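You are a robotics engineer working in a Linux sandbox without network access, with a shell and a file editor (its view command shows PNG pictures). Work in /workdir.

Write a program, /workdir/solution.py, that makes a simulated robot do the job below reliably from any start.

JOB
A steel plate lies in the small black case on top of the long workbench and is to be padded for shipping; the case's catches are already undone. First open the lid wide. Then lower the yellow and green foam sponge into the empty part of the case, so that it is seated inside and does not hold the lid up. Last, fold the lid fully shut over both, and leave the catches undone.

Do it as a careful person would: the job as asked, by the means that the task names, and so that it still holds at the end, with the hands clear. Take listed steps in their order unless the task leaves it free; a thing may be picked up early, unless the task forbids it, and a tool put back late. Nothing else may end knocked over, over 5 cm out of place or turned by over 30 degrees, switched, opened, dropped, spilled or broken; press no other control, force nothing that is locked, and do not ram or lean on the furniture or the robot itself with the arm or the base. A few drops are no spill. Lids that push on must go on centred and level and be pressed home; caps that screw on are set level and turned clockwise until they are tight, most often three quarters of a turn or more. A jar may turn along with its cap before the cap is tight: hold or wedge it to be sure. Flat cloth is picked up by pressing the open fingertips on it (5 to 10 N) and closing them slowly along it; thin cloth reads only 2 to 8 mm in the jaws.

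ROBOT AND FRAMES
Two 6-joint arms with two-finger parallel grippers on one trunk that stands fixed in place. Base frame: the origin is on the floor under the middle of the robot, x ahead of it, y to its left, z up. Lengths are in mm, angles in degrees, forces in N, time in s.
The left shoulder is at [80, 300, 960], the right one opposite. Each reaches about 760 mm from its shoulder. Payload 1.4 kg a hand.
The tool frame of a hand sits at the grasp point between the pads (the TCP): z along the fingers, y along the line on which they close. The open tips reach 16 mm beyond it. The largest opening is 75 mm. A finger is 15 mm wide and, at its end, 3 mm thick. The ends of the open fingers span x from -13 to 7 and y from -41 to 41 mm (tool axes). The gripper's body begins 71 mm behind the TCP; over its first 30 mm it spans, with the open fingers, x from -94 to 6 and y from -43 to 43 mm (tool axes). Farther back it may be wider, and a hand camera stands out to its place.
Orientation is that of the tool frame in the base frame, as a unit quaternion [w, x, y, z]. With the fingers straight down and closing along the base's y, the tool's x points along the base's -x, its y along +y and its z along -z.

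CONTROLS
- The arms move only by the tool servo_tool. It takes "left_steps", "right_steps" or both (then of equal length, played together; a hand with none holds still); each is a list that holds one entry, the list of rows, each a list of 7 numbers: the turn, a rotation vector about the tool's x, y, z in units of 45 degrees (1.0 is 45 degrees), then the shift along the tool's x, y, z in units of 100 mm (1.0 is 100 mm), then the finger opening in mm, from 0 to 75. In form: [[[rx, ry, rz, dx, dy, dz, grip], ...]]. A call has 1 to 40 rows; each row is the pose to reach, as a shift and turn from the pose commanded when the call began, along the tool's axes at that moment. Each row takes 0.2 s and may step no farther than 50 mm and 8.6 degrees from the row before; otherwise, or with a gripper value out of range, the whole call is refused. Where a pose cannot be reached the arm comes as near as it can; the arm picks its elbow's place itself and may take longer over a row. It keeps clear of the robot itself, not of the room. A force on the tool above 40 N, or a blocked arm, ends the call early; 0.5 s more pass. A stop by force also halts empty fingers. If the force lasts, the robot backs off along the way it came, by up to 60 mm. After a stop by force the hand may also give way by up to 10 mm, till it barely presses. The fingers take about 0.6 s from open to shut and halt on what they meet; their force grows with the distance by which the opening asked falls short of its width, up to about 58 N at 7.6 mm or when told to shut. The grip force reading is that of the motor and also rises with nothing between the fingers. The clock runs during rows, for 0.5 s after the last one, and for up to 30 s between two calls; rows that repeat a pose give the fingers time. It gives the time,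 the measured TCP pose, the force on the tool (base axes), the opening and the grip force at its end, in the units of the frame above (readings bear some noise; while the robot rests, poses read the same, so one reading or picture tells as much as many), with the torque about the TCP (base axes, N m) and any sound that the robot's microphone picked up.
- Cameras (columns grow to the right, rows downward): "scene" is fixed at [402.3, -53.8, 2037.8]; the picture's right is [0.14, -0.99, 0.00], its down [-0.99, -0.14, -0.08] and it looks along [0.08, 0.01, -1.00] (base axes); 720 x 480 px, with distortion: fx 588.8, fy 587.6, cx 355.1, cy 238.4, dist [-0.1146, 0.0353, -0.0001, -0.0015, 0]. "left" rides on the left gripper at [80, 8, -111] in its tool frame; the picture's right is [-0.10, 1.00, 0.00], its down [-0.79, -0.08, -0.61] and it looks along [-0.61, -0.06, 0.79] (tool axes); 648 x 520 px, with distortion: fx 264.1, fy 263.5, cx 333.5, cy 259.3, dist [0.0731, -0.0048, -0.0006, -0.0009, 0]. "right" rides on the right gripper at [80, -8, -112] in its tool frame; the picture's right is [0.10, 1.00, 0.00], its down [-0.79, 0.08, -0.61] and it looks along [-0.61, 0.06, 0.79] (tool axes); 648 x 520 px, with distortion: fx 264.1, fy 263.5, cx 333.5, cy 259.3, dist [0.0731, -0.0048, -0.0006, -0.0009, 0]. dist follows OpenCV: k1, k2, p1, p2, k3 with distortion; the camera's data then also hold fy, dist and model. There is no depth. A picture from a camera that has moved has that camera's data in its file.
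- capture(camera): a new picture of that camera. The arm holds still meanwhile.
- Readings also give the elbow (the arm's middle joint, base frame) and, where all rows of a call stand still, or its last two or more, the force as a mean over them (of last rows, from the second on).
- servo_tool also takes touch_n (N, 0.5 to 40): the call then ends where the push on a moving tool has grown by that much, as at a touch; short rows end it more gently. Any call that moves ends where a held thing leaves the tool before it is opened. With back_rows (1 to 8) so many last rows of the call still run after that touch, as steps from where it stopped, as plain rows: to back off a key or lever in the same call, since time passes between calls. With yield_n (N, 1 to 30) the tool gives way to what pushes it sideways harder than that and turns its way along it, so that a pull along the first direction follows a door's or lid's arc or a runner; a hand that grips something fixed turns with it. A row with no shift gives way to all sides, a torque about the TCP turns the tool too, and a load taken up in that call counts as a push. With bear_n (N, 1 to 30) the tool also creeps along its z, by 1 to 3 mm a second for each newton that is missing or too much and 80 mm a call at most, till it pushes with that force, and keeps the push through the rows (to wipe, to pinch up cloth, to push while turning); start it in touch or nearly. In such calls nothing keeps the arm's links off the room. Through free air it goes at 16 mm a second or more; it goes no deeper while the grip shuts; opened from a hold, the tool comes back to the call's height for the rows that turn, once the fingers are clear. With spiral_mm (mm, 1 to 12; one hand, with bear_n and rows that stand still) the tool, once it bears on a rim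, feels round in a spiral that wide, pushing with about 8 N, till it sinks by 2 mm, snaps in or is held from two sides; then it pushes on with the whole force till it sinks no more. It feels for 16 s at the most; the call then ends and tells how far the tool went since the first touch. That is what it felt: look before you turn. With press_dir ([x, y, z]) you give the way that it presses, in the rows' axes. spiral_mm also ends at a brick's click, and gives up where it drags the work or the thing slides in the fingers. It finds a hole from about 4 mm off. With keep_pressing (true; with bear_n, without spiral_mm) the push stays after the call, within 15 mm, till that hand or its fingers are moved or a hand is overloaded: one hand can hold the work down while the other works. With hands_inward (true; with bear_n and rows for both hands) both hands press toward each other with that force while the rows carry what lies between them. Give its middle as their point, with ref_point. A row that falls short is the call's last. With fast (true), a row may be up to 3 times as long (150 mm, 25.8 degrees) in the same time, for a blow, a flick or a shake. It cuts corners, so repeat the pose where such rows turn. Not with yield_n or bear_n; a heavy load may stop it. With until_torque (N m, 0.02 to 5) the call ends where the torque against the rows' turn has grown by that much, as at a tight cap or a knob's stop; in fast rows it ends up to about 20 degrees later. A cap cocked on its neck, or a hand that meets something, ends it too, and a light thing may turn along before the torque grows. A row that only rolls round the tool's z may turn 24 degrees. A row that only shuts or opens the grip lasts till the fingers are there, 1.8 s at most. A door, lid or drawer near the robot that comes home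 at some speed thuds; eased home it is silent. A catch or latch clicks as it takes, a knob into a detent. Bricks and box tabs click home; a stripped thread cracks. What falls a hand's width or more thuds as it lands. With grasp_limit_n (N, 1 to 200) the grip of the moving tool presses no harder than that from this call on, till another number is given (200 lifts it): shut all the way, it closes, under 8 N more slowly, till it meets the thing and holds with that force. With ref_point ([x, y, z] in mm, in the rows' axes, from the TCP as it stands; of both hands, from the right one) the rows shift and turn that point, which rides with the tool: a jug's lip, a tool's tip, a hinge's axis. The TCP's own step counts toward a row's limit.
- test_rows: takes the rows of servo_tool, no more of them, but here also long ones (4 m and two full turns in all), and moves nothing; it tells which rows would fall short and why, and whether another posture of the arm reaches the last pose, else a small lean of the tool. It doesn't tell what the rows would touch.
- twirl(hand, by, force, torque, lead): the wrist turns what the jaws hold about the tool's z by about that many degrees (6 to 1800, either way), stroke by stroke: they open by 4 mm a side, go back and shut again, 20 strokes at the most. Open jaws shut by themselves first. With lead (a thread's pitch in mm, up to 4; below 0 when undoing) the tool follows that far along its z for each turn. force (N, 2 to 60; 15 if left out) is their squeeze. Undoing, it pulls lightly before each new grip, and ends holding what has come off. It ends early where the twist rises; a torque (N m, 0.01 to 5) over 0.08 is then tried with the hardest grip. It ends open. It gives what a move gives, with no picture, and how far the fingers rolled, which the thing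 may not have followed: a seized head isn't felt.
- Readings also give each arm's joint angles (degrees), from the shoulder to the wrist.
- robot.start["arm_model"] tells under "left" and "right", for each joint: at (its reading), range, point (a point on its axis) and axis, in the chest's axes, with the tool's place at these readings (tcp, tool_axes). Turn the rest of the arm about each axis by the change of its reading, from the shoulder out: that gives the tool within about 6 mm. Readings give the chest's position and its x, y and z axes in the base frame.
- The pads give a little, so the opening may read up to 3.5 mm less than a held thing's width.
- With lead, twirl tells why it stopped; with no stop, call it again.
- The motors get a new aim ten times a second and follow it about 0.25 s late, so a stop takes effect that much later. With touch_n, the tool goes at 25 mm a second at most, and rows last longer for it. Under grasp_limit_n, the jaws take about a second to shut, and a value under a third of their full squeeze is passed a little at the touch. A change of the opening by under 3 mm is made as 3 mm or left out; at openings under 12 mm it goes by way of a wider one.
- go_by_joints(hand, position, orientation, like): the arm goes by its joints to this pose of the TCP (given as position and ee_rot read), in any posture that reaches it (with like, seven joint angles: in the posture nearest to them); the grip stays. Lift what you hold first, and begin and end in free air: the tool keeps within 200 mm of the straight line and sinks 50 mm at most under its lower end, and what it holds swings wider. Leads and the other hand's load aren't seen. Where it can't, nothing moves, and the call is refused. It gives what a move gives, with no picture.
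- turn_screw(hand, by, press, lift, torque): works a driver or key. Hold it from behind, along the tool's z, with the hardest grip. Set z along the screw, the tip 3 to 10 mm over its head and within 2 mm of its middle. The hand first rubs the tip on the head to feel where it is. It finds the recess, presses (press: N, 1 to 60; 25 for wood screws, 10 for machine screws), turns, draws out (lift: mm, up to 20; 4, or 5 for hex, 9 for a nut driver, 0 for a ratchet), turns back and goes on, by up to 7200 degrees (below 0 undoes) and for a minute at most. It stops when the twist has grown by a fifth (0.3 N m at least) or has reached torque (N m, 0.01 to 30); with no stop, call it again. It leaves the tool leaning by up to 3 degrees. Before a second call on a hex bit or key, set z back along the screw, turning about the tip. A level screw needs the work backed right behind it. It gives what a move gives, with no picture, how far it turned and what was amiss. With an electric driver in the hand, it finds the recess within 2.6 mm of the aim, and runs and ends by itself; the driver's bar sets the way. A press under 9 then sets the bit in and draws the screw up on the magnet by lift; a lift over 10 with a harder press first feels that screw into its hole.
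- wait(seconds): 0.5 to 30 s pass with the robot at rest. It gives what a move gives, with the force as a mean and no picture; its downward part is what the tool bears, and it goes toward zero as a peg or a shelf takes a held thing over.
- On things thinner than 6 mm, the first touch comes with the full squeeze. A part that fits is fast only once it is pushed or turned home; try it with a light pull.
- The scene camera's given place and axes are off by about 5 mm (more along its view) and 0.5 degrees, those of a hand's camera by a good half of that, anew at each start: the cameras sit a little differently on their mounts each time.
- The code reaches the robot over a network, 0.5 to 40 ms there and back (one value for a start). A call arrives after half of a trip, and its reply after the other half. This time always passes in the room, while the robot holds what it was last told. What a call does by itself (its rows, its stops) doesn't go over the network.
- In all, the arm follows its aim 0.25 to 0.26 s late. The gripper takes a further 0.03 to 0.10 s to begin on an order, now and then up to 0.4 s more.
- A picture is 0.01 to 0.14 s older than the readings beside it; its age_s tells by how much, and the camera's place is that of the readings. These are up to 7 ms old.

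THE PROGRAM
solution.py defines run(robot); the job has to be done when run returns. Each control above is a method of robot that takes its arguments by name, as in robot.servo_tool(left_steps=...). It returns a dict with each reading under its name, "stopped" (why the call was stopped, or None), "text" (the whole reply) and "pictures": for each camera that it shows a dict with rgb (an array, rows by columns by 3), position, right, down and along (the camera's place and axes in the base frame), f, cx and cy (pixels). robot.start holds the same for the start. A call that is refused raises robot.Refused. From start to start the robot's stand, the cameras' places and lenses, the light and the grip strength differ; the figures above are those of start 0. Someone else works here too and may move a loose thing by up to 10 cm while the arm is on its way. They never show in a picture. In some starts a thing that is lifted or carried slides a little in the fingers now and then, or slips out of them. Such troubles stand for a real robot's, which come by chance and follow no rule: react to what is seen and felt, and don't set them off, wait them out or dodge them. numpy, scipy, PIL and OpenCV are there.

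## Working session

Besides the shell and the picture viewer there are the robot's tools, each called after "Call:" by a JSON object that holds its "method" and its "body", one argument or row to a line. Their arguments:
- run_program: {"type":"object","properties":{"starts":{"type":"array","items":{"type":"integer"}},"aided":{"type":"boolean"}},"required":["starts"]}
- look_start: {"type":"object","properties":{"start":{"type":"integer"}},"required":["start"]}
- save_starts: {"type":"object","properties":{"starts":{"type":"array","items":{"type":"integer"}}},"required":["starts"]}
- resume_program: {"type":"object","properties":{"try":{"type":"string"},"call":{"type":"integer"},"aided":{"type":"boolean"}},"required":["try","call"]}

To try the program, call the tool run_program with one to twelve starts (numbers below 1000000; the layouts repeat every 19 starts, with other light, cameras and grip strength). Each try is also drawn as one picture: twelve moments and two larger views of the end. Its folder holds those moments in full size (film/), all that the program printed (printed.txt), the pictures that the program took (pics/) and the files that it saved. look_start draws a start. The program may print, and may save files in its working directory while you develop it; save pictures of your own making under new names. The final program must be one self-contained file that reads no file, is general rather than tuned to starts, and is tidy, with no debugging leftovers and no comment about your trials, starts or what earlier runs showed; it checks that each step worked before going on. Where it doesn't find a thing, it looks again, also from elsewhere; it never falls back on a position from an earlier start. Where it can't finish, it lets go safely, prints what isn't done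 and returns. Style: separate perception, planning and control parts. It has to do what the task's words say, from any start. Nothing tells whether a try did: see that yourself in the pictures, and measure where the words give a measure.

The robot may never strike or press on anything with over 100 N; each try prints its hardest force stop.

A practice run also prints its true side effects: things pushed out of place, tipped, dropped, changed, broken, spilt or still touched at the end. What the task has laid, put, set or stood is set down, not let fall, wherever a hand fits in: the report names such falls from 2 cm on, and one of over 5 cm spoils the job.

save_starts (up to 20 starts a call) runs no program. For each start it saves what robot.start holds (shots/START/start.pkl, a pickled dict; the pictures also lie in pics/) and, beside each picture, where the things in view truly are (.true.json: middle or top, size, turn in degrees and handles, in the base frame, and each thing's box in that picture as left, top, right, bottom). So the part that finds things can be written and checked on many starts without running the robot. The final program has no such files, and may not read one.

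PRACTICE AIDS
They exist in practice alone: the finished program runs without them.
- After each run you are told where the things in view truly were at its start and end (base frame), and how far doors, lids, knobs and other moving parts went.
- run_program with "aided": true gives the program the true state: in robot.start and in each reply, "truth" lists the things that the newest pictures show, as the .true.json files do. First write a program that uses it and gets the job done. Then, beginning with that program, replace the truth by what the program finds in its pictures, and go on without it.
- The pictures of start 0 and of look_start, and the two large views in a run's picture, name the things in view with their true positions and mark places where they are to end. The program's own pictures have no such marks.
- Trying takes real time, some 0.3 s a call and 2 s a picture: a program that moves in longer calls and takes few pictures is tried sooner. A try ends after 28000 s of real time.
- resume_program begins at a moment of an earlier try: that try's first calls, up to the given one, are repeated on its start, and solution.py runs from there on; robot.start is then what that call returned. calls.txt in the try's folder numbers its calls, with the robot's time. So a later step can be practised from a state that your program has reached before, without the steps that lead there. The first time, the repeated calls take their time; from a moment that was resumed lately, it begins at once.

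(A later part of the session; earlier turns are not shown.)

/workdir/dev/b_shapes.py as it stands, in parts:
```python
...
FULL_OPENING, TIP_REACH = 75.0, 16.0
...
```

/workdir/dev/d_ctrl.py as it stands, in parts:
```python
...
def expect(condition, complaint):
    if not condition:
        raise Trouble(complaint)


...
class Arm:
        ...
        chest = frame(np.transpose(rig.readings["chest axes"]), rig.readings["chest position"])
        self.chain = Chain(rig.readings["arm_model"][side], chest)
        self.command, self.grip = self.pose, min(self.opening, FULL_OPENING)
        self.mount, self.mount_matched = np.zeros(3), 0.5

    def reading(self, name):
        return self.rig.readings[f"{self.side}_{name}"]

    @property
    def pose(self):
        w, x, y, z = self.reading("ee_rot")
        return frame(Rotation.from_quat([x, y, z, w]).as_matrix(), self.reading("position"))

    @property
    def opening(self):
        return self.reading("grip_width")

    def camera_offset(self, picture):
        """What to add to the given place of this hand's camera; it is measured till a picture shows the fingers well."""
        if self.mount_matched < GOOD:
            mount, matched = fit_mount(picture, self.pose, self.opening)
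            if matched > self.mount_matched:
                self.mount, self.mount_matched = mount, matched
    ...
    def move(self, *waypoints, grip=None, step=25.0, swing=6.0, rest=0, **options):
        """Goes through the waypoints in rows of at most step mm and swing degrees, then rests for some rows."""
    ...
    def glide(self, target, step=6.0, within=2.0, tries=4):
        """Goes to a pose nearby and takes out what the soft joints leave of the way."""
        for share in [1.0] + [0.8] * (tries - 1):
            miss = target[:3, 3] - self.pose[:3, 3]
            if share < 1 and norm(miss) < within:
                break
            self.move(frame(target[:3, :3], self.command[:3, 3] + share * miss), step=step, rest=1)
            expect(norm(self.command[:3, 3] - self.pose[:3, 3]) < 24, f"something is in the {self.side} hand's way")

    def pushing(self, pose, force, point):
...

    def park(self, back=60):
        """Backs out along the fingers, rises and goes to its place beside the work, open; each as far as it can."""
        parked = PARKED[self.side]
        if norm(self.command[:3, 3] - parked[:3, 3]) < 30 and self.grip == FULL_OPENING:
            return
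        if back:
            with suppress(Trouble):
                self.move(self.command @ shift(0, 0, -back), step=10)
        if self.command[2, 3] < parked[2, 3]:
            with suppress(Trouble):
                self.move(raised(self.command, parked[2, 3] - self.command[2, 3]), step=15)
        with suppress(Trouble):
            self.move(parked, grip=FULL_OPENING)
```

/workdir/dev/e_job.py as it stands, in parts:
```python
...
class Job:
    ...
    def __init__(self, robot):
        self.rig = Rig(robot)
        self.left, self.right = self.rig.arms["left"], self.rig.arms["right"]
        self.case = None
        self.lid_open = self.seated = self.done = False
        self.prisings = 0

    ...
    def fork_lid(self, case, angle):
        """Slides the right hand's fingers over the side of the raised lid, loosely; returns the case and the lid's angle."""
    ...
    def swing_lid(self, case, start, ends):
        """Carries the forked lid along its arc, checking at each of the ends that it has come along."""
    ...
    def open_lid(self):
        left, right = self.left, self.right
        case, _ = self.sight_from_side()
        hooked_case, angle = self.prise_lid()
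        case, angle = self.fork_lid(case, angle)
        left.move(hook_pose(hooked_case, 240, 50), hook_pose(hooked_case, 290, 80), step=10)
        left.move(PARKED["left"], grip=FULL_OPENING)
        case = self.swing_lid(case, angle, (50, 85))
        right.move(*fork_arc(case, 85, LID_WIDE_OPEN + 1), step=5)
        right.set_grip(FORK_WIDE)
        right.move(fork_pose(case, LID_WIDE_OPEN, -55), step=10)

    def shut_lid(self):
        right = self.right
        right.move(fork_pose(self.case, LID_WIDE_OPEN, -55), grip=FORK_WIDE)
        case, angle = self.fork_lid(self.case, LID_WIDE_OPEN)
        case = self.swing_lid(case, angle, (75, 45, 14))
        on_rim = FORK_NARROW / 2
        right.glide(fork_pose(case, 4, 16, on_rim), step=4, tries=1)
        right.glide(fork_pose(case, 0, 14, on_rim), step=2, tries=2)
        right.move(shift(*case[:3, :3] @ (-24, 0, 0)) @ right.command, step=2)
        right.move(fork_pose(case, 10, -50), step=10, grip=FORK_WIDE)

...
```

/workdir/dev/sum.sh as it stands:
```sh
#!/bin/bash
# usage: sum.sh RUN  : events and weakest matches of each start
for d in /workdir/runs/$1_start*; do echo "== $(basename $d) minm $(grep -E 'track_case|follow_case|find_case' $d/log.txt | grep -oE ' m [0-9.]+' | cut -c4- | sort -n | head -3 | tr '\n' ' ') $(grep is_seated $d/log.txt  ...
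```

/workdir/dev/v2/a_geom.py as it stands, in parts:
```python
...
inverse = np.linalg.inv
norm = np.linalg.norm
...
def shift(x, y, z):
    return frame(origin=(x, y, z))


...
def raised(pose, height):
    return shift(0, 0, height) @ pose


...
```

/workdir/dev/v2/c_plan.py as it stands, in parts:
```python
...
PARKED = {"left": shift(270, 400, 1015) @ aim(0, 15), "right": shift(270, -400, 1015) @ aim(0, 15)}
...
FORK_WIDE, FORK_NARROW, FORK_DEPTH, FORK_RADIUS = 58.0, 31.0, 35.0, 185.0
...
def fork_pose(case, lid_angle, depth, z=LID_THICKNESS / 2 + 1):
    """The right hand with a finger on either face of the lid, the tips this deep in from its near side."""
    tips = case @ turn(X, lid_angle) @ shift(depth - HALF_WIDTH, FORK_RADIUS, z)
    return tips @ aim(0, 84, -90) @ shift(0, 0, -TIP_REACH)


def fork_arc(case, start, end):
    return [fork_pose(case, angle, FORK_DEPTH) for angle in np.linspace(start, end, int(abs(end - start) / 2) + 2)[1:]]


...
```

```bash
cd /workdir; python3 - <<'EOF'
def sub(f,a,b):
    s=open(f).read(); assert s.count(a)==1,(f,a,s.count(a)); open(f,'w').write(s.replace(a,b))
f='dev/d_ctrl.py'
s=open(f).read(); a=s.index('    def park(self')
s=s[:a]+'''    def park(self, back=60):
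        """Stops pressing, backs out along the fingers, rises and goes beside the work; each as far as it can."""
        parked = PARKED[self.side]
        if norm(self.command[:3, 3] - parked[:3, 3]) < 30 and self.grip == FULL_OPENING:
            return
        if norm(self.lag) > 12:
            with suppress(Trouble):
                self.move(self.pose, step=45, swing=8)
        if back:
            with suppress(Trouble):
                self.move(self.command @ shift(0, 0, -back), step=10)
        if self.command[2, 3] < parked[2, 3]:
            with suppress(Trouble):
                self.move(raised(self.command, parked[2, 3] - self.command[2, 3]), step=15)
        with suppress(Trouble):
            self.move(parked, grip=FULL_OPENING)
'''
open(f,'w').write(s)
sub(f,"""            expect(norm(self.command[:3, 3] - self.pose[:3, 3]) < 24, f"something is in the {self.side} hand's way")
""","""            expect(norm(self.lag) < 24, f"something is in the {self.side} hand's way")

    def settle(self, most):
        \"\"\"Sinks in small steps till the hand rests lightly on something, by so many mm at the most.\"\"\"
        lags = [self.lag[2]]
        while lags[-1] - min(lags) < 6 and 4 * len(lags) <= most:
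            self.move(raised(self.command, -4), step=2.5)
            lags.append(self.lag[2])
""")
sub(f,"""    @property
    def opening(self):""","""    @property
    def lag(self):
        \"\"\"How far the hand is off its command.\"\"\"
        return self.pose[:3, 3] - self.command[:3, 3]

    @property
    def opening(self):""")
f='dev/e_job.py'
sub(f,"""        case = self.swing_lid(case, angle, (75, 45, 14))
        on_rim = FORK_NARROW / 2
        right.glide(fork_pose(case, 4, 16, on_rim), step=4, tries=1)
        right.glide(fork_pose(case, 0, 14, on_rim), step=2, tries=2)
        right.move(shift(*case[:3, :3] @ (-24, 0, 0)) @ right.command, step=2)
""","""        self.swing_lid(case, angle, (75, 45))
        case = self.side_error @ self.case
        right.move(*fork_arc(case, 45, 14), step=10)
        right.move(raised(fork_pose(case, 0, 22, FORK_NARROW / 2), 22), step=4)
        right.settle(36)
        right.move(shift(*case[:3, :3] @ (-32, 0, 0)) @ right.command, step=2)
""")
sub(f,"""        case, angle = self.fork_lid(case, angle)
        left.move(hook""","""        case, angle = self.fork_lid(case, angle)
        self.side_error = case @ inverse(self.case)
        left.move(hook""")
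sub(f,"""        self.case = None
""","""        self.case = None
        self.side_error = np.eye(4)  # from where the fixed camera sees the case to where the right hand finds it
""")
EOF
dev/mkd.sh z_dbg.py
```

```text
(no output)
```

Call:
{"method": "run_program", "body": {
  "starts": [17,20,22,27],
  "aided": true
}}

```text
start 17: the program ran to its end; ended at 146 s after 87 calls; force stops 0; side effects: none; picture: runs/020_start17/film.png
truly, at the start (base frame, mm): small socket case lid middle [530.0, -20.0, 969.0], turned to -0.0 degrees (shut 0.0, open 105.0); sponge middle [420.0, 190.0, 936.0]; oily rag middle [468.0, 330.0, 924.0], its own corners [[563.0, 432.0, 923.0], [367.0, 426.0, 925.0], [372.0, 229.0, 924.0], [569.0, 232.0, 923.0]], 100% lying open; bench mat middle [442.0, -551.0, 920.0], its own corners [[574.0, -297.0, 923.0], [326.0, -297.0, 903.0], [327.0, -797.0, 892.0], [567.0, -798.0, 923.0]], 96% lying open; small socket case right catch middle [378.0, 54.0, 953.0], turned to 80.0 degrees (shut 0.0, open 80.0); small socket case left catch middle [553.0, 147.0, 953.0], turned to 80.0 degrees (shut 0.0, open 80.0); small socket case middle [521.0, -3.0, 939.0], turned -152.0 degrees; paper cut list middle [710.0, 360.0, 920.0], its own corners [[787.0, 519.0, 920.0], [575.0, 474.0, 920.0], [633.0, 201.0, 920.0], [845.0, 246.0, 920.0]], 100% lying open
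truly, at the end (base frame, mm): small socket case lid middle [530.0, -20.0, 969.0], turned to -0.0 degrees (shut 0.0, open 105.0); sponge middle [463.0, -28.0, 941.0]; small socket case top [530.0, -20.0, 925.0], turned -152.0 degrees; oily rag middle [468.0, 330.0, 924.0], its own corners [[563.0, 432.0, 923.0], [367.0, 426.0, 925.0], [372.0, 229.0, 924.0], [569.0, 232.0, 923.0]], 100% lying open; bench mat middle [442.0, -551.0, 920.0], its own corners [[574.0, -297.0, 923.0], [326.0, -297.0, 903.0], [327.0, -797.0, 892.0], [567.0, -798.0, 923.0]], 96% lying open; small socket case right catch middle [378.0, 54.0, 953.0], turned to 80.0 degrees (shut 0.0, open 80.0); small socket case left catch middle [553.0, 147.0, 953.0], turned to 80.0 degrees (shut 0.0, open 80.0)
truly, parts that move: small socket case lid turns from 0 (shut) to 105 (open) degrees: -0 at the start, -0 to 105 on the way, -0 at the end; small socket case right catch turns from 0 (shut) to 80 (open) degrees: 80 at the start, 80 to 80 on the way, 80 at the end; small socket case left catch turns from 0 (shut) to 80 (open) degrees: 80 at the start, 80 to 80 on the way, 80 at the end; palm sander switch turns from 0 (shut) to 50 (open) degrees: -0 at the start, -0 to -0 on the way, -0 at the end

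start 20: the program ran to its end; ended at 154 s after 87 calls; force stops 0; side effects: none; picture: runs/020_start20/film.png
truly, at the start (base frame, mm): small socket case lid middle [580.0, -120.0, 969.0], turned to -0.0 degrees (shut 0.0, open 105.0); sponge middle [470.0, 90.0, 936.0]; oily rag middle [518.0, 230.0, 924.0], its own corners [[613.0, 332.0, 923.0], [417.0, 326.0, 925.0], [422.0, 129.0, 924.0], [619.0, 132.0, 923.0]], 100% lying open; small socket case right catch middle [428.0, -46.0, 953.0], turned to 80.0 degrees (shut 0.0, open 80.0); small socket case middle [571.0, -103.0, 939.0], turned -152.0 degrees; small socket case left catch middle [603.0, 47.0, 953.0], turned to 80.0 degrees (shut 0.0, open 80.0); bench mat middle [492.0, -651.0, 920.0], its own corners [[624.0, -397.0, 923.0], [376.0, -397.0, 903.0], [377.0, -897.0, 892.0], [617.0, -898.0, 923.0]], 96% lying open; steel plate middle [641.0, -88.0, 931.0], turned -62.0 degrees; nailer case left catch middle [546.0, -231.0, 540.0], turned to -0.0 degrees (shut 0.0, open 80.0)
truly, at the end (base frame, mm): small socket case lid middle [580.0, -120.0, 969.0], turned to -0.0 degrees (shut 0.0, open 105.0); sponge middle [508.0, -129.0, 941.0]; small socket case top [580.0, -120.0, 925.0], turned -152.0 degrees; oily rag middle [518.0, 230.0, 924.0], its own corners [[613.0, 332.0, 923.0], [417.0, 326.0, 925.0], [422.0, 129.0, 924.0], [619.0, 132.0, 923.0]], 100% lying open; bench mat middle [492.0, -651.0, 920.0], its own corners [[624.0, -397.0, 923.0], [376.0, -397.0, 903.0], [377.0, -897.0, 892.0], [617.0, -898.0, 923.0]], 96% lying open; small socket case right catch middle [428.0, -46.0, 953.0], turned to 80.0 degrees (shut 0.0, open 80.0); palm sander switch middle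 [570.0, 664.0, 1022.0], turned to -0.0 degrees (shut 0.0, open 50.0); small socket case middle [571.0, -103.0, 939.0], turned -152.0 degrees; palm sander middle [540.0, 746.0, 998.0], turned 20.0 degrees; sander pad middle [551.0, 721.0, 930.0], turned to 0.0 degrees (shut 0.0, open 360.0)
truly, parts that move: small socket case lid turns from 0 (shut) to 105 (open) degrees: -0 at the start, -0 to 105 on the way, -0 at the end; small socket case right catch turns from 0 (shut) to 80 (open) degrees: 80 at the start, 80 to 80 on the way, 80 at the end; small socket case left catch turns from 0 (shut) to 80 (open) degrees: 80 at the start, 80 to 80 on the way, 80 at the end; nailer case left catch turns from 0 (shut) to 80 (open) degrees: -0 at the start, -0 to -0 on the way, -0 at the end; palm sander switch turns from 0 (shut) to 50 (open) degrees: -0 at the start, -0 to -0 on the way, -0 at the end; sander pad turns from 0 (shut) to 360 (open) degrees: 0 at the start, 0 to 0 on the way, 0 at the end

start 22: the program ran to its end; ended at 151 s after 88 calls; force stops 0; side effects: none; picture: runs/020_start22/film.png
truly, at the start (base frame, mm): small socket case lid middle [580.0, -70.0, 969.0], turned to -0.0 degrees (shut 0.0, open 105.0); sponge middle [470.0, 140.0, 936.0]; oily rag middle [518.0, 280.0, 924.0], its own corners [[613.0, 382.0, 923.0], [417.0, 376.0, 925.0], [422.0, 179.0, 924.0], [619.0, 182.0, 923.0]], 100% lying open; small socket case right catch middle [428.0, 4.0, 953.0], turned to 80.0 degrees (shut 0.0, open 80.0); bench mat middle [492.0, -601.0, 920.0], its own corners [[624.0, -347.0, 923.0], [376.0, -347.0, 903.0], [377.0, -847.0, 892.0], [617.0, -848.0, 923.0]], 96% lying open; small socket case middle [571.0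, -53.0, 939.0], turned -152.0 degrees; small socket case left catch middle [603.0, 97.0, 953.0], turned to 80.0 degrees (shut 0.0, open 80.0); steel plate middle [641.0, -38.0, 931.0], turned -62.0 degrees; nailer case left catch middle [546.0, -181.0, 540.0], turned to -0.0 degrees (shut 0.0, open 80.0); nailer case right catch middle [546.0, -459.0, 540.0], turned to -0.0 degrees (shut 0.0, open 80.0)
truly, at the end (base frame, mm): small socket case lid middle [580.0, -70.0, 969.0], turned to -0.0 degrees (shut 0.0, open 105.0); sponge middle [521.0, -71.0, 941.0]; small socket case top [580.0, -70.0, 925.0], turned -152.0 degrees; oily rag middle [518.0, 280.0, 924.0], its own corners [[613.0, 382.0, 923.0], [417.0, 376.0, 925.0], [422.0, 179.0, 924.0], [619.0, 182.0, 923.0]], 100% lying open; bench mat middle [492.0, -601.0, 920.0], its own corners [[624.0, -347.0, 923.0], [376.0, -347.0, 903.0], [377.0, -847.0, 892.0], [617.0, -848.0, 923.0]], 96% lying open; small socket case right catch middle [428.0, 4.0, 953.0], turned to 80.0 degrees (shut 0.0, open 80.0); small socket case left catch middle [603.0, 97.0, 953.0], turned to 80.0 degrees (shut 0.0, open 80.0)
truly, parts that move: small socket case lid turns from 0 (shut) to 105 (open) degrees: -0 at the start, -0 to 105 on the way, -0 at the end; small socket case right catch turns from 0 (shut) to 80 (open) degrees: 80 at the start, 80 to 80 on the way, 80 at the end; small socket case left catch turns from 0 (shut) to 80 (open) degrees: 80 at the start, 80 to 80 on the way, 80 at the end; nailer case left catch turns from 0 (shut) to 80 (open) degrees: -0 at the start, -0 to -0 on the way, -0 at the end; nailer case right catch turns from 0 (shut) to 80 (open) degrees: -0 at the start, -0 to -0 on the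 way, -0 at the end; palm sander switch turns from 0 (shut) to 50 (open) degrees: -0 at the start, -0 to -0 on the way, -0 at the end

start 27: the program ran to its end; ended at 146 s after 86 calls; force stops 0; side effects: none; picture: runs/020_start27/film.png
truly, at the start (base frame, mm): small socket case lid middle [530.0, -20.0, 969.0], turned to -0.0 degrees (shut 0.0, open 105.0); sponge middle [420.0, 190.0, 936.0]; oily rag middle [468.0, 330.0, 924.0], its own corners [[563.0, 432.0, 923.0], [367.0, 426.0, 925.0], [372.0, 229.0, 924.0], [569.0, 232.0, 923.0]], 100% lying open; bench mat middle [442.0, -551.0, 920.0], its own corners [[574.0, -297.0, 923.0], [326.0, -297.0, 903.0], [327.0, -797.0, 892.0], [567.0, -798.0, 923.0]], 96% lying open; small socket case right catch middle [378.0, 54.0, 953.0], turned to 80.0 degrees (shut 0.0, open 80.0); small socket case left catch middle [553.0, 147.0, 953.0], turned to 80.0 degrees (shut 0.0, open 80.0); small socket case middle [521.0, -3.0, 939.0], turned -152.0 degrees; steel plate middle [591.0, 12.0, 931.0], turned -62.0 degrees; paper cut list middle [710.0, 360.0, 920.0], its own corners [[787.0, 519.0, 920.0], [575.0, 474.0, 920.0], [633.0, 201.0, 920.0], [845.0, 246.0, 920.0]], 100% lying open
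truly, at the end (base frame, mm): small socket case lid middle [530.0, -20.0, 969.0], turned to -0.0 degrees (shut 0.0, open 105.0); sponge middle [461.0, -34.0, 941.0]; small socket case top [530.0, -20.0, 925.0], turned -152.0 degrees; oily rag middle [468.0, 330.0, 924.0], its own corners [[563.0, 432.0, 923.0], [367.0, 426.0, 925.0], [372.0, 229.0, 924.0], [569.0, 232.0, 923.0]], 100% lying open; bench mat middle [442.0, -551.0, 920.0], its own corners [[574.0, -297.0, 923.0], [326.0, -297.0, 903.0], [327.0, -797.0, 892.0], [567.0, -798.0, 923.0]], 96% lying open; small socket case right catch middle [378.0, 54.0, 953.0], turned to 80.0 degrees (shut 0.0, open 80.0); small socket case left catch middle [553.0, 147.0, 953.0], turned to 80.0 degrees (shut 0.0, open 80.0)
truly, parts that move: small socket case lid turns from 0 (shut) to 105 (open) degrees: -0 at the start, -0 to 105 on the way, -0 at the end; small socket case right catch turns from 0 (shut) to 80 (open) degrees: 80 at the start, 80 to 80 on the way, 80 at the end; small socket case left catch turns from 0 (shut) to 80 (open) degrees: 80 at the start, 80 to 80 on the way, 80 at the end; palm sander switch turns from 0 (shut) to 50 (open) degrees: -0 at the start, -0 to -0 on the way, -0 at the end
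```

```bash
cd /workdir; dev/sum.sh 020 150 4; for n in 17 20 22 27; do grep -A12 -E 'lid=4[0-9]' runs/020_start$n/log.txt | tail -11 | sed 's/ sp=.*case/ case/' | cut -c1-100; echo; done
```

```text
== 020_start17 minm 0.90 0.91 0.92      is_seated True [-58.9 134.  -16.9] held  [321.1 214.1] [319.8 210.8] [320.  211.4]
== 020_start20 minm 0.88 0.93 0.94      is_seated True [-66.1 132.7 -16.9] held  [330.4 213.8] [328.5 208.5] [328.6 210.1]
== 020_start22 minm 0.89 0.91 0.92      is_seated True [-55.6 140.  -16.9] held  [331.9 211.2] [330.4 207.2] [330.3 207.9]
== 020_start27 minm 0.89 0.91 0.94      is_seated True [-63.3 129.1 -16.9] held  [332.7 216.3] [331.6 213.6] [331.5 213.9]
#73 t124.9 r [ 364  -12 1036] e[ 0  0 -2] 0.9 g30.9/0.7 el146 lid=12.9 case=[521,-3,939],-152
#74 t126.6 r [ 352   -8 1016] e[ 2  0 -3] 1.3 g31.3/0.7 el148 lid=6.3 case=[521,-3,939],-152
#75 t127.5 r [ 351   -9 1013] e[ 1  0 -2] 0.7 g31.3/1.0 el149 lid=5.5 case=[521,-3,939],-152
#76 t128.5 r [ 351   -9 1008] e[ 0  0 -3] 0.8 g31.3/0.9 el149 lid=4 case=[521,-3,939],-152
#77 t129.4 r [ 351   -8 1004] e[ 1  0 -3] 0.9 g31.3/1.0 el149 lid=2.7 case=[521,-3,939],-152
#78 t130.4 r [ 351   -8 1001] e[ 0  0 -2] 0.7 g31.3/0.7 el150 lid=1.8 case=[521,-3,939],-152
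#79 t131.3 r [ 351   -9 1001] e[ 1 -1  2] 0.5 g30.9/0.1 el150 lid=1.8 case=[521,-3,939],-152
#80 t132.2 r [ 351   -9 1000] e[ 0 -1  6] 1.0 g30.9/0.0 el150 lid=1.8 case=[521,-3,939],-152
#81 t136.0 r [324 -22 994] e[1 2 1] 0.6 g30.9/0.0 el156 lid=-0 case=[521,-3,939],-152
#82 t137.7 r [ 289  -47 1021] e[1 2 1] 0.3 g58.1/0.1 el160 lid=-0 case=[521,-3,939],-152
#83 t138.7 r [ 307  -66 1015] e[-2  0 -4] 0.5 g58.1/0.1 el161 lid=-0 case=[521,-3,939],-152

#74 t134.4 r [ 432 -118 1020] e[ 0  2 -3] 1.3 g31.1/0.7 el153 lid=12.9 case=[571,-103,939],-152
#75 t136.3 r [ 419 -117  997] e[ 0  1 -7] 1.7 g31.1/0.6 el158 lid=5.2 case=[571,-103,939],-152
#76 t137.3 r [ 419 -118  994] e[ 0  1 -6] 1.7 g31.1/0.8 el159 lid=4.2 case=[571,-103,939],-152
#77 t138.2 r [ 418 -118  989] e[-1  1 -6] 1.9 g31.1/0.5 el159 lid=2.8 case=[571,-103,939],-152
#78 t139.2 r [ 419 -118  986] e[ 0  1 -6] 1.7 g31.1/0.0 el159 lid=1.7 case=[571,-103,939],-152
#79 t140.1 r [ 418 -118  986] e[ 0  1 -2] 0.9 g30.9/0.1 el160 lid=1.7 case=[571,-103,939],-152
#80 t141.1 r [ 419 -118  986] e[0 0 2] 0.4 g30.9/0.0 el160 lid=1.7 case=[571,-103,939],-152
#81 t144.8 r [ 392 -134  983] e[1 0 0] 0.1 g30.9/0.1 el167 lid=-0 case=[571,-103,939],-152
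#82 t146.4 r [ 359 -157 1013] e[2 1 4] 0.8 g58.0/0.0 el171 lid=-0 case=[571,-103,939],-152
#83 t147.3 r [ 356 -174 1014] e[-1  0 -5] 0.5 g58.0/0.1 el169 lid=-0 case=[571,-103,939],-152
    track_case [-0.   7.1  8.1] [-0.4 -1.5  1.5] ang -0.5 m 0.94 tcp [-220.2  169.1   48.4]

#75 t130.8 r [ 437  -74 1016] e[-1  1 -2] 0.9 g31.0/0.4 el146 lid=12.9 case=[571,-54,939],-152
#76 t132.8 r [423 -73 994] e[ 0  0 -6] 1.8 g31.0/0.2 el150 lid=5.4 case=[571,-54,939],-152
#77 t133.7 r [423 -73 991] e[ 0  0 -4] 1.6 g31.0/0.6 el150 lid=4.5 case=[571,-54,939],-152
#78 t134.6 r [423 -73 987] e[ 0  0 -5] 1.7 g31.0/0.3 el151 lid=3.1 case=[571,-54,939],-152
#79 t135.5 r [422 -72 983] e[ 0  1 -5] 1.7 g31.0/0.5 el151 lid=1.9 case=[571,-54,939],-152
#80 t136.4 r [422 -73 983] e[ 0  0 -1] 1.0 g31.0/0.0 el151 lid=1.8 case=[571,-54,939],-152
#81 t137.3 r [423 -73 982] e[0 0 3] 0.6 g31.0/0.2 el152 lid=1.8 case=[571,-54,939],-152
#82 t141.1 r [396 -86 980] e[2 1 0] 0.2 g31.0/0.1 el158 lid=-0 case=[571,-54,939],-152
#83 t142.7 r [ 362 -109 1008] e[2 1 3] 0.4 g58.0/0.1 el163 lid=-0 case=[571,-54,939],-152
#84 t143.6 r [ 349 -120 1022] e[1 2 3] 0.7 g58.0/0.0 el164 lid=-0 case=[571,-54,939],-152
    track_case [11.8  4.4  2.9] [ 0.1 -0.3 -1.3] ang -0.0 m 0.93 tcp [-226.3  177.4   61.2]

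#72 t124.0 r [ 370  -28 1029] e[ 0  0 -4] 1.2 g31.3/0.3 el148 lid=13.3 case=[521,-3,939],-152
#73 t126.0 r [ 354  -22 1010] e[ 0  0 -5] 1.2 g31.3/1.0 el151 lid=6.6 case=[521,-3,939],-152
#74 t126.9 r [ 354  -22 1007] e[ 0  0 -3] 0.9 g31.3/0.3 el151 lid=5.7 case=[521,-3,939],-152
#75 t127.8 r [ 354  -22 1001] e[-1 -1 -5] 1.1 g31.3/0.8 el152 lid=4 case=[521,-3,939],-152
#76 t128.7 r [354 -22 998] e[-1  0 -4] 1.1 g31.3/0.9 el152 lid=3 case=[521,-3,939],-152
#77 t129.6 r [354 -22 994] e[ 0  0 -4] 1.0 g31.3/0.6 el152 lid=1.6 case=[521,-3,939],-152
#78 t130.6 r [353 -22 994] e[-1  0  0] 0.4 g31.3/0.0 el152 lid=1.6 case=[521,-3,939],-152
#79 t131.5 r [353 -22 994] e[-1  0  3] 0.9 g31.3/0.0 el152 lid=1.6 case=[521,-3,939],-152
#80 t135.4 r [326 -34 988] e[ 0  2 -1] 0.4 g31.3/0.1 el158 lid=-0 case=[521,-3,939],-152
#81 t137.1 r [ 293  -60 1018] e[0 2 1] 0.7 g58.3/0.1 el163 lid=-0 case=[521,-3,939],-152
#82 t138.1 r [ 311  -73 1015] e[-2  0 -4] 0.6 g58.3/0.0 el162 lid=-0 case=[521,-3,939],-152
```

Call:
{"method": "run_program", "body": {
  "starts": [1041,2718,31415,40417,52903,67011,123457,299792]
}}

```text
start 1041: the program ran to its end; ended at 140 s after 85 calls; force stops 0; side effects: none; picture: runs/021_start1041/film.png
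truly, at the start (base frame, mm): small socket case lid middle [530.0, -20.0, 969.0], turned to -0.0 degrees (shut 0.0, open 105.0); sponge middle [420.0, 190.0, 936.0]; oily rag middle [468.0, 330.0, 924.0], its own corners [[563.0, 432.0, 923.0], [367.0, 426.0, 925.0], [372.0, 229.0, 924.0], [569.0, 232.0, 923.0]], 100% lying open; bench mat middle [442.0, -551.0, 920.0], its own corners [[574.0, -297.0, 923.0], [326.0, -297.0, 903.0], [327.0, -797.0, 892.0], [567.0, -798.0, 923.0]], 96% lying open; small socket case right catch middle [378.0, 54.0, 953.0], turned to 80.0 degrees (shut 0.0, open 80.0); small socket case left catch middle [553.0, 147.0, 953.0], turned to 80.0 degrees (shut 0.0, open 80.0); small socket case middle [521.0, -3.0, 939.0], turned -152.0 degrees; paper cut list middle [710.0, 360.0, 920.0], its own corners [[787.0, 519.0, 920.0], [575.0, 474.0, 920.0], [633.0, 201.0, 920.0], [845.0, 246.0, 920.0]], 100% lying open
truly, at the end (base frame, mm): small socket case lid middle [530.0, -20.0, 969.0], turned to -0.0 degrees (shut 0.0, open 105.0); sponge middle [468.0, -21.0, 941.0]; small socket case top [530.0, -20.0, 925.0], turned -152.0 degrees; oily rag middle [468.0, 330.0, 924.0], its own corners [[563.0, 432.0, 923.0], [367.0, 426.0, 925.0], [372.0, 229.0, 924.0], [569.0, 232.0, 923.0]], 100% lying open; bench mat middle [442.0, -551.0, 920.0], its own corners [[574.0, -297.0, 923.0], [326.0, -297.0, 903.0], [327.0, -797.0, 892.0], [567.0, -798.0, 923.0]], 96% lying open; small socket case right catch middle [378.0, 54.0, 953.0], turned to 80.0 degrees (shut 0.0, open 80.0); small socket case left catch middle [553.0, 147.0, 953.0], turned to 80.0 degrees (shut 0.0, open 80.0); palm sander switch middle [520.0, 764.0, 1022.0], turned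 to -0.0 degrees (shut 0.0, open 50.0)
truly, parts that move: small socket case lid turns from 0 (shut) to 105 (open) degrees: -0 at the start, -0 to 105 on the way, -0 at the end; small socket case right catch turns from 0 (shut) to 80 (open) degrees: 80 at the start, 80 to 80 on the way, 80 at the end; small socket case left catch turns from 0 (shut) to 80 (open) degrees: 80 at the start, 80 to 80 on the way, 80 at the end; palm sander switch turns from 0 (shut) to 50 (open) degrees: -0 at the start, -0 to -0 on the way, -0 at the end

start 2718: the program ran to its end; ended at 151 s after 88 calls; force stops 0; side effects: none; picture: runs/021_start2718/film.png
truly, at the start (base frame, mm): small socket case lid middle [580.0, -120.0, 969.0], turned to -0.0 degrees (shut 0.0, open 105.0); sponge middle [470.0, 90.0, 936.0]; oily rag middle [518.0, 230.0, 924.0], its own corners [[613.0, 332.0, 923.0], [417.0, 326.0, 925.0], [422.0, 129.0, 924.0], [619.0, 132.0, 923.0]], 100% lying open; small socket case right catch middle [428.0, -46.0, 953.0], turned to 80.0 degrees (shut 0.0, open 80.0); small socket case middle [571.0, -103.0, 939.0], turned -152.0 degrees; bench mat middle [492.0, -651.0, 920.0], its own corners [[624.0, -397.0, 923.0], [376.0, -397.0, 903.0], [377.0, -897.0, 892.0], [617.0, -898.0, 923.0]], 96% lying open; small socket case left catch middle [603.0, 47.0, 953.0], turned to 80.0 degrees (shut 0.0, open 80.0); nailer case left catch middle [546.0, -231.0, 540.0], turned to -0.0 degrees (shut 0.0, open 80.0)
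truly, at the end (base frame, mm): small socket case lid middle [580.0, -120.0, 969.0], turned to -0.0 degrees (shut 0.0, open 105.0); sponge middle [513.0, -127.0, 941.0]; small socket case top [580.0, -120.0, 925.0], turned -152.0 degrees; oily rag middle [518.0, 230.0, 924.0], its own corners [[613.0, 332.0, 923.0], [417.0, 326.0, 925.0], [422.0, 129.0, 924.0], [619.0, 132.0, 923.0]], 100% lying open; bench mat middle [492.0, -651.0, 920.0], its own corners [[624.0, -397.0, 923.0], [376.0, -397.0, 903.0], [377.0, -897.0, 892.0], [617.0, -898.0, 923.0]], 96% lying open; small socket case right catch middle [428.0, -46.0, 953.0], turned to 80.0 degrees (shut 0.0, open 80.0); palm sander switch middle [570.0, 664.0, 1022.0], turned to -0.0 degrees (shut 0.0, open 50.0); small socket case middle [571.0, -103.0, 939.0], turned -152.0 degrees; palm sander middle [540.0, 746.0, 998.0], turned 20.0 degrees; sander pad middle [551.0, 721.0, 930.0], turned to 0.0 degrees (shut 0.0, open 360.0)
truly, parts that move: small socket case lid turns from 0 (shut) to 105 (open) degrees: -0 at the start, -0 to 105 on the way, -0 at the end; small socket case right catch turns from 0 (shut) to 80 (open) degrees: 80 at the start, 80 to 80 on the way, 80 at the end; small socket case left catch turns from 0 (shut) to 80 (open) degrees: 80 at the start, 80 to 80 on the way, 80 at the end; nailer case left catch turns from 0 (shut) to 80 (open) degrees: -0 at the start, -0 to -0 on the way, -0 at the end; palm sander switch turns from 0 (shut) to 50 (open) degrees: -0 at the start, -0 to -0 on the way, -0 at the end; sander pad turns from 0 (shut) to 360 (open) degrees: 0 at the start, 0 to 0 on the way, 0 at the end

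start 31415: the program ran to its end; ended at 149 s after 86 calls; force stops 0; side effects: none; picture: runs/021_start31415/film.png
truly, at the start (base frame, mm): small socket case lid middle [530.0, -20.0, 969.0], turned to -0.0 degrees (shut 0.0, open 105.0); sponge middle [420.0, 190.0, 936.0]; oily rag middle [468.0, 330.0, 924.0], its own corners [[563.0, 432.0, 923.0], [367.0, 426.0, 925.0], [372.0, 229.0, 924.0], [569.0, 232.0, 923.0]], 100% lying open; bench mat middle [442.0, -551.0, 920.0], its own corners [[574.0, -297.0, 923.0], [326.0, -297.0, 903.0], [327.0, -797.0, 892.0], [567.0, -798.0, 923.0]], 96% lying open; small socket case right catch middle [378.0, 54.0, 953.0], turned to 80.0 degrees (shut 0.0, open 80.0); small socket case left catch middle [553.0, 147.0, 953.0], turned to 80.0 degrees (shut 0.0, open 80.0); small socket case middle [521.0, -3.0, 939.0], turned -152.0 degrees; steel plate middle [591.0, 12.0, 931.0], turned -62.0 degrees; paper cut list middle [710.0, 360.0, 920.0], its own corners [[787.0, 519.0, 920.0], [575.0, 474.0, 920.0], [633.0, 201.0, 920.0], [845.0, 246.0, 920.0]], 100% lying open
truly, at the end (base frame, mm): small socket case lid middle [530.0, -20.0, 969.0], turned to -0.0 degrees (shut 0.0, open 105.0); sponge middle [460.0, -29.0, 941.0]; small socket case top [530.0, -20.0, 925.0], turned -152.0 degrees; oily rag middle [468.0, 330.0, 924.0], its own corners [[563.0, 432.0, 923.0], [367.0, 426.0, 925.0], [372.0, 229.0, 924.0], [569.0, 232.0, 923.0]], 100% lying open; bench mat middle [442.0, -551.0, 920.0], its own corners [[574.0, -297.0, 923.0], [326.0, -297.0, 903.0], [327.0, -797.0, 892.0], [567.0, -798.0, 923.0]], 96% lying open; small socket case right catch middle [378.0, 54.0, 953.0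], turned to 80.0 degrees (shut 0.0, open 80.0); small socket case left catch middle [553.0, 147.0, 953.0], turned to 80.0 degrees (shut 0.0, open 80.0)
truly, parts that move: small socket case lid turns from 0 (shut) to 105 (open) degrees: -0 at the start, -0 to 105 on the way, -0 at the end; small socket case right catch turns from 0 (shut) to 80 (open) degrees: 80 at the start, 80 to 80 on the way, 80 at the end; small socket case left catch turns from 0 (shut) to 80 (open) degrees: 80 at the start, 80 to 80 on the way, 80 at the end; palm sander switch turns from 0 (shut) to 50 (open) degrees: -0 at the start, -0 to -0 on the way, -0 at the end

start 40417: the program ran to its end; ended at 153 s after 90 calls; force stops 0; side effects: none; picture: runs/021_start40417/film.png
truly, at the start (base frame, mm): small socket case lid middle [580.0, -120.0, 969.0], turned to -0.0 degrees (shut 0.0, open 105.0); sponge middle [470.0, 90.0, 936.0]; oily rag middle [518.0, 230.0, 924.0], its own corners [[613.0, 332.0, 923.0], [417.0, 326.0, 925.0], [422.0, 129.0, 924.0], [619.0, 132.0, 923.0]], 100% lying open; small socket case right catch middle [428.0, -46.0, 953.0], turned to 80.0 degrees (shut 0.0, open 80.0); small socket case middle [571.0, -103.0, 939.0], turned -152.0 degrees; small socket case left catch middle [603.0, 47.0, 953.0], turned to 80.0 degrees (shut 0.0, open 80.0); bench mat middle [492.0, -651.0, 920.0], its own corners [[624.0, -397.0, 923.0], [376.0, -397.0, 903.0], [377.0, -897.0, 892.0], [617.0, -898.0, 923.0]], 96% lying open; steel plate middle [641.0, -88.0, 931.0], turned -62.0 degrees; nailer case left catch middle [546.0, -231.0, 540.0], turned to -0.0 degrees (shut 0.0, open 80.0)
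truly, at the end (base frame, mm): small socket case lid middle [580.0, -120.0, 969.0], turned to -0.0 degrees (shut 0.0, open 105.0); sponge middle [517.0, -122.0, 941.0]; small socket case top [580.0, -120.0, 925.0], turned -152.0 degrees; oily rag middle [518.0, 230.0, 924.0], its own corners [[613.0, 332.0, 923.0], [417.0, 326.0, 925.0], [422.0, 129.0, 924.0], [619.0, 132.0, 923.0]], 100% lying open; bench mat middle [492.0, -651.0, 920.0], its own corners [[624.0, -397.0, 923.0], [376.0, -397.0, 903.0], [377.0, -897.0, 892.0], [617.0, -898.0, 923.0]], 96% lying open; small socket case right catch middle [428.0, -46.0, 953.0], turned to 80.0 degrees (shut 0.0, open 80.0); small socket case middle [571.0, -103.0, 939.0], turned -152.0 degrees
truly, parts that move: small socket case lid turns from 0 (shut) to 105 (open) degrees: -0 at the start, -0 to 105 on the way, -0 at the end; small socket case right catch turns from 0 (shut) to 80 (open) degrees: 80 at the start, 80 to 80 on the way, 80 at the end; small socket case left catch turns from 0 (shut) to 80 (open) degrees: 80 at the start, 80 to 80 on the way, 80 at the end; nailer case left catch turns from 0 (shut) to 80 (open) degrees: -0 at the start, -0 to -0 on the way, -0 at the end; palm sander switch turns from 0 (shut) to 50 (open) degrees: -0 at the start, -0 to -0 on the way, -0 at the end; sander pad turns from 0 (shut) to 360 (open) degrees: 0 at the start, 0 to 0 on the way, 0 at the end

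start 52903: the program ran to its end; ended at 154 s after 90 calls; force stops 0; side effects: none; picture: runs/021_start52903/film.png
truly, at the start (base frame, mm): small socket case lid middle [580.0, -120.0, 969.0], turned to -0.0 degrees (shut 0.0, open 105.0); sponge middle [470.0, 90.0, 936.0]; oily rag middle [518.0, 230.0, 924.0], its own corners [[613.0, 332.0, 923.0], [417.0, 326.0, 925.0], [422.0, 129.0, 924.0], [619.0, 132.0, 923.0]], 100% lying open; small socket case right catch middle [428.0, -46.0, 953.0], turned to 80.0 degrees (shut 0.0, open 80.0); small socket case middle [571.0, -103.0, 939.0], turned -152.0 degrees; small socket case left catch middle [603.0, 47.0, 953.0], turned to 80.0 degrees (shut 0.0, open 80.0); bench mat middle [492.0, -651.0, 920.0], its own corners [[624.0, -397.0, 923.0], [376.0, -397.0, 903.0], [377.0, -897.0, 892.0], [617.0, -898.0, 923.0]], 96% lying open; steel plate middle [641.0, -88.0, 931.0], turned -62.0 degrees; nailer case left catch middle [546.0, -231.0, 540.0], turned to -0.0 degrees (shut 0.0, open 80.0)
truly, at the end (base frame, mm): small socket case lid middle [580.0, -120.0, 969.0], turned to -0.0 degrees (shut 0.0, open 105.0); sponge middle [515.0, -122.0, 941.0]; small socket case top [580.0, -120.0, 925.0], turned -152.0 degrees; oily rag middle [518.0, 230.0, 924.0], its own corners [[613.0, 332.0, 923.0], [417.0, 326.0, 925.0], [422.0, 129.0, 924.0], [619.0, 132.0, 923.0]], 100% lying open; bench mat middle [492.0, -651.0, 920.0], its own corners [[624.0, -397.0, 923.0], [376.0, -397.0, 903.0], [377.0, -897.0, 892.0], [617.0, -898.0, 923.0]], 96% lying open; small socket case right catch middle [428.0, -46.0, 953.0], turned to 80.0 degrees (shut 0.0, open 80.0); small socket case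 middle [571.0, -103.0, 939.0], turned -152.0 degrees
truly, parts that move: small socket case lid turns from 0 (shut) to 105 (open) degrees: -0 at the start, -0 to 105 on the way, -0 at the end; small socket case right catch turns from 0 (shut) to 80 (open) degrees: 80 at the start, 80 to 80 on the way, 80 at the end; small socket case left catch turns from 0 (shut) to 80 (open) degrees: 80 at the start, 80 to 80 on the way, 80 at the end; nailer case left catch turns from 0 (shut) to 80 (open) degrees: -0 at the start, -0 to -0 on the way, -0 at the end; palm sander switch turns from 0 (shut) to 50 (open) degrees: -0 at the start, -0 to -0 on the way, -0 at the end; sander pad turns from 0 (shut) to 360 (open) degrees: 0 at the start, 0 to 0 on the way, 0 at the end

start 67011: the program ran to its end; ended at 334 s after 119 calls; force stops 0; side effects: none; picture: runs/021_start67011/film.png
truly, at the start (base frame, mm): small socket case lid middle [530.0, -20.0, 969.0], turned to -0.0 degrees (shut 0.0, open 105.0); sponge middle [420.0, 190.0, 936.0]; oily rag middle [468.0, 330.0, 924.0], its own corners [[563.0, 432.0, 923.0], [367.0, 426.0, 925.0], [372.0, 229.0, 924.0], [569.0, 232.0, 923.0]], 100% lying open; bench mat middle [442.0, -551.0, 920.0], its own corners [[574.0, -297.0, 923.0], [326.0, -297.0, 903.0], [327.0, -797.0, 892.0], [567.0, -798.0, 923.0]], 96% lying open; small socket case right catch middle [378.0, 54.0, 953.0], turned to 80.0 degrees (shut 0.0, open 80.0); small socket case left catch middle [553.0, 147.0, 953.0], turned to 80.0 degrees (shut 0.0, open 80.0); small socket case middle [521.0, -3.0, 939.0], turned -152.0 degrees; steel plate middle [591.0, 12.0, 931.0], turned -62.0 degrees; paper cut list middle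 [710.0, 360.0, 920.0], its own corners [[787.0, 519.0, 920.0], [575.0, 474.0, 920.0], [633.0, 201.0, 920.0], [845.0, 246.0, 920.0]], 100% lying open
truly, at the end (base frame, mm): small socket case lid middle [600.0, -152.0, 1061.0], turned to 105.0 degrees (shut 0.0, open 105.0); sponge middle [459.0, -26.0, 941.0]; small socket case top [530.0, -20.0, 925.0], turned -152.0 degrees; oily rag middle [468.0, 330.0, 924.0], its own corners [[563.0, 432.0, 923.0], [367.0, 426.0, 925.0], [372.0, 229.0, 924.0], [569.0, 232.0, 923.0]], 100% lying open; bench mat middle [442.0, -551.0, 920.0], its own corners [[574.0, -297.0, 923.0], [326.0, -297.0, 903.0], [327.0, -797.0, 892.0], [567.0, -798.0, 923.0]], 96% lying open; small socket case right catch middle [378.0, 54.0, 953.0], turned to 80.0 degrees (shut 0.0, open 80.0); small socket case left catch middle [553.0, 147.0, 953.0], turned to 80.0 degrees (shut 0.0, open 80.0)
truly, parts that move: small socket case lid turns from 0 (shut) to 105 (open) degrees: -0 at the start, -0 to 105 on the way, 105 at the end; small socket case right catch turns from 0 (shut) to 80 (open) degrees: 80 at the start, 80 to 80 on the way, 80 at the end; small socket case left catch turns from 0 (shut) to 80 (open) degrees: 80 at the start, 80 to 80 on the way, 80 at the end; palm sander switch turns from 0 (shut) to 50 (open) degrees: -0 at the start, -0 to -0 on the way, -0 at the end
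Starting the step over: the right hand doesn't see the case where it should be.
Starting the step over: the right hand doesn't see the case where it should be.
Starting the step over: the right hand doesn't see the case where it should be.
Starting the step over: the right hand doesn't see the case where it should be.
Starting the step over: the right hand doesn't see the case where it should be.
Starting the step over: the right hand doesn't see the case where it should be.
Starting the step over: the right hand doesn't see the case where it should be.
Starting the step over: the right hand doesn't see the case where it should be.
Starting the step over: the right hand doesn't see the case where it should be.
Starting the step over: the right hand doesn't see the case where it should be.
Starting the step over: the right hand doesn't see the case where it should be.
Starting the step over: the right hand doesn't see the case where it should be.
Not done: shutting the lid.

start 123457: the program ran to its end; ended at 145 s after 87 calls; force stops 0; side effects: none; picture: runs/021_start123457/film.png
truly, at the start (base frame, mm): small socket case lid middle [530.0, -20.0, 969.0], turned to -0.0 degrees (shut 0.0, open 105.0); sponge middle [420.0, 190.0, 936.0]; oily rag middle [468.0, 330.0, 924.0], its own corners [[563.0, 432.0, 923.0], [367.0, 426.0, 925.0], [372.0, 229.0, 924.0], [569.0, 232.0, 923.0]], 100% lying open; bench mat middle [442.0, -551.0, 920.0], its own corners [[574.0, -297.0, 923.0], [326.0, -297.0, 903.0], [327.0, -797.0, 892.0], [567.0, -798.0, 923.0]], 96% lying open; small socket case right catch middle [378.0, 54.0, 953.0], turned to 80.0 degrees (shut 0.0, open 80.0); small socket case left catch middle [553.0, 147.0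, 953.0], turned to 80.0 degrees (shut 0.0, open 80.0); small socket case middle [521.0, -3.0, 939.0], turned -152.0 degrees; paper cut list middle [710.0, 360.0, 920.0], its own corners [[787.0, 519.0, 920.0], [575.0, 474.0, 920.0], [633.0, 201.0, 920.0], [845.0, 246.0, 920.0]], 100% lying open
truly, at the end (base frame, mm): small socket case lid middle [530.0, -20.0, 969.0], turned to -0.0 degrees (shut 0.0, open 105.0); sponge middle [470.0, -20.0, 941.0]; small socket case top [530.0, -20.0, 925.0], turned -152.0 degrees; oily rag middle [468.0, 330.0, 924.0], its own corners [[563.0, 432.0, 923.0], [367.0, 426.0, 925.0], [372.0, 229.0, 924.0], [569.0, 232.0, 923.0]], 100% lying open; bench mat middle [442.0, -551.0, 920.0], its own corners [[574.0, -297.0, 923.0], [326.0, -297.0, 903.0], [327.0, -797.0, 892.0], [567.0, -798.0, 923.0]], 96% lying open; small socket case right catch middle [378.0, 54.0, 953.0], turned to 80.0 degrees (shut 0.0, open 80.0); small socket case left catch middle [553.0, 147.0, 953.0], turned to 80.0 degrees (shut 0.0, open 80.0)
truly, parts that move: small socket case lid turns from 0 (shut) to 105 (open) degrees: -0 at the start, -0 to 105 on the way, -0 at the end; small socket case right catch turns from 0 (shut) to 80 (open) degrees: 80 at the start, 80 to 80 on the way, 80 at the end; small socket case left catch turns from 0 (shut) to 80 (open) degrees: 80 at the start, 80 to 80 on the way, 80 at the end; palm sander switch turns from 0 (shut) to 50 (open) degrees: -0 at the start, -0 to -0 on the way, -0 at the end

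start 299792: the program ran to its end; ended at 151 s after 85 calls; force stops 0; side effects: none; picture: runs/021_start299792/film.png
truly, at the start (base frame, mm): small socket case lid middle [580.0, -120.0, 969.0], turned to -0.0 degrees (shut 0.0, open 105.0); sponge middle [470.0, 90.0, 936.0]; oily rag middle [518.0, 230.0, 924.0], its own corners [[613.0, 332.0, 923.0], [417.0, 326.0, 925.0], [422.0, 129.0, 924.0], [619.0, 132.0, 923.0]], 100% lying open; small socket case right catch middle [428.0, -46.0, 953.0], turned to 80.0 degrees (shut 0.0, open 80.0); small socket case middle [571.0, -103.0, 939.0], turned -152.0 degrees; small socket case left catch middle [603.0, 47.0, 953.0], turned to 80.0 degrees (shut 0.0, open 80.0); bench mat middle [492.0, -651.0, 920.0], its own corners [[624.0, -397.0, 923.0], [376.0, -397.0, 903.0], [377.0, -897.0, 892.0], [617.0, -898.0, 923.0]], 96% lying open; steel plate middle [641.0, -88.0, 931.0], turned -62.0 degrees; nailer case left catch middle [546.0, -231.0, 540.0], turned to -0.0 degrees (shut 0.0, open 80.0)
truly, at the end (base frame, mm): small socket case lid middle [580.0, -120.0, 969.0], turned to -0.0 degrees (shut 0.0, open 105.0); sponge middle [510.0, -126.0, 941.0]; small socket case top [580.0, -120.0, 925.0], turned -152.0 degrees; oily rag middle [518.0, 230.0, 924.0], its own corners [[613.0, 332.0, 923.0], [417.0, 326.0, 925.0], [422.0, 129.0, 924.0], [619.0, 132.0, 923.0]], 100% lying open; bench mat middle [492.0, -651.0, 920.0], its own corners [[624.0, -397.0, 923.0], [376.0, -397.0, 903.0], [377.0, -897.0, 892.0], [617.0, -898.0, 923.0]], 96% lying open; small socket case right catch middle [428.0, -46.0, 953.0], turned to 80.0 degrees (shut 0.0, open 80.0); palm sander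 switch middle [570.0, 664.0, 1022.0], turned to -0.0 degrees (shut 0.0, open 50.0); small socket case middle [571.0, -103.0, 939.0], turned -152.0 degrees; palm sander middle [540.0, 746.0, 998.0], turned 20.0 degrees; sander pad middle [551.0, 721.0, 930.0], turned to 0.0 degrees (shut 0.0, open 360.0)
truly, parts that move: small socket case lid turns from 0 (shut) to 105 (open) degrees: -0 at the start, -0 to 105 on the way, -0 at the end; small socket case right catch turns from 0 (shut) to 80 (open) degrees: 80 at the start, 80 to 80 on the way, 80 at the end; small socket case left catch turns from 0 (shut) to 80 (open) degrees: 80 at the start, 80 to 80 on the way, 80 at the end; nailer case left catch turns from 0 (shut) to 80 (open) degrees: -0 at the start, -0 to -0 on the way, -0 at the end; palm sander switch turns from 0 (shut) to 50 (open) degrees: -0 at the start, -0 to -0 on the way, -0 at the end; sander pad turns from 0 (shut) to 360 (open) degrees: 0 at the start, 0 to 0 on the way, 0 at the end
```

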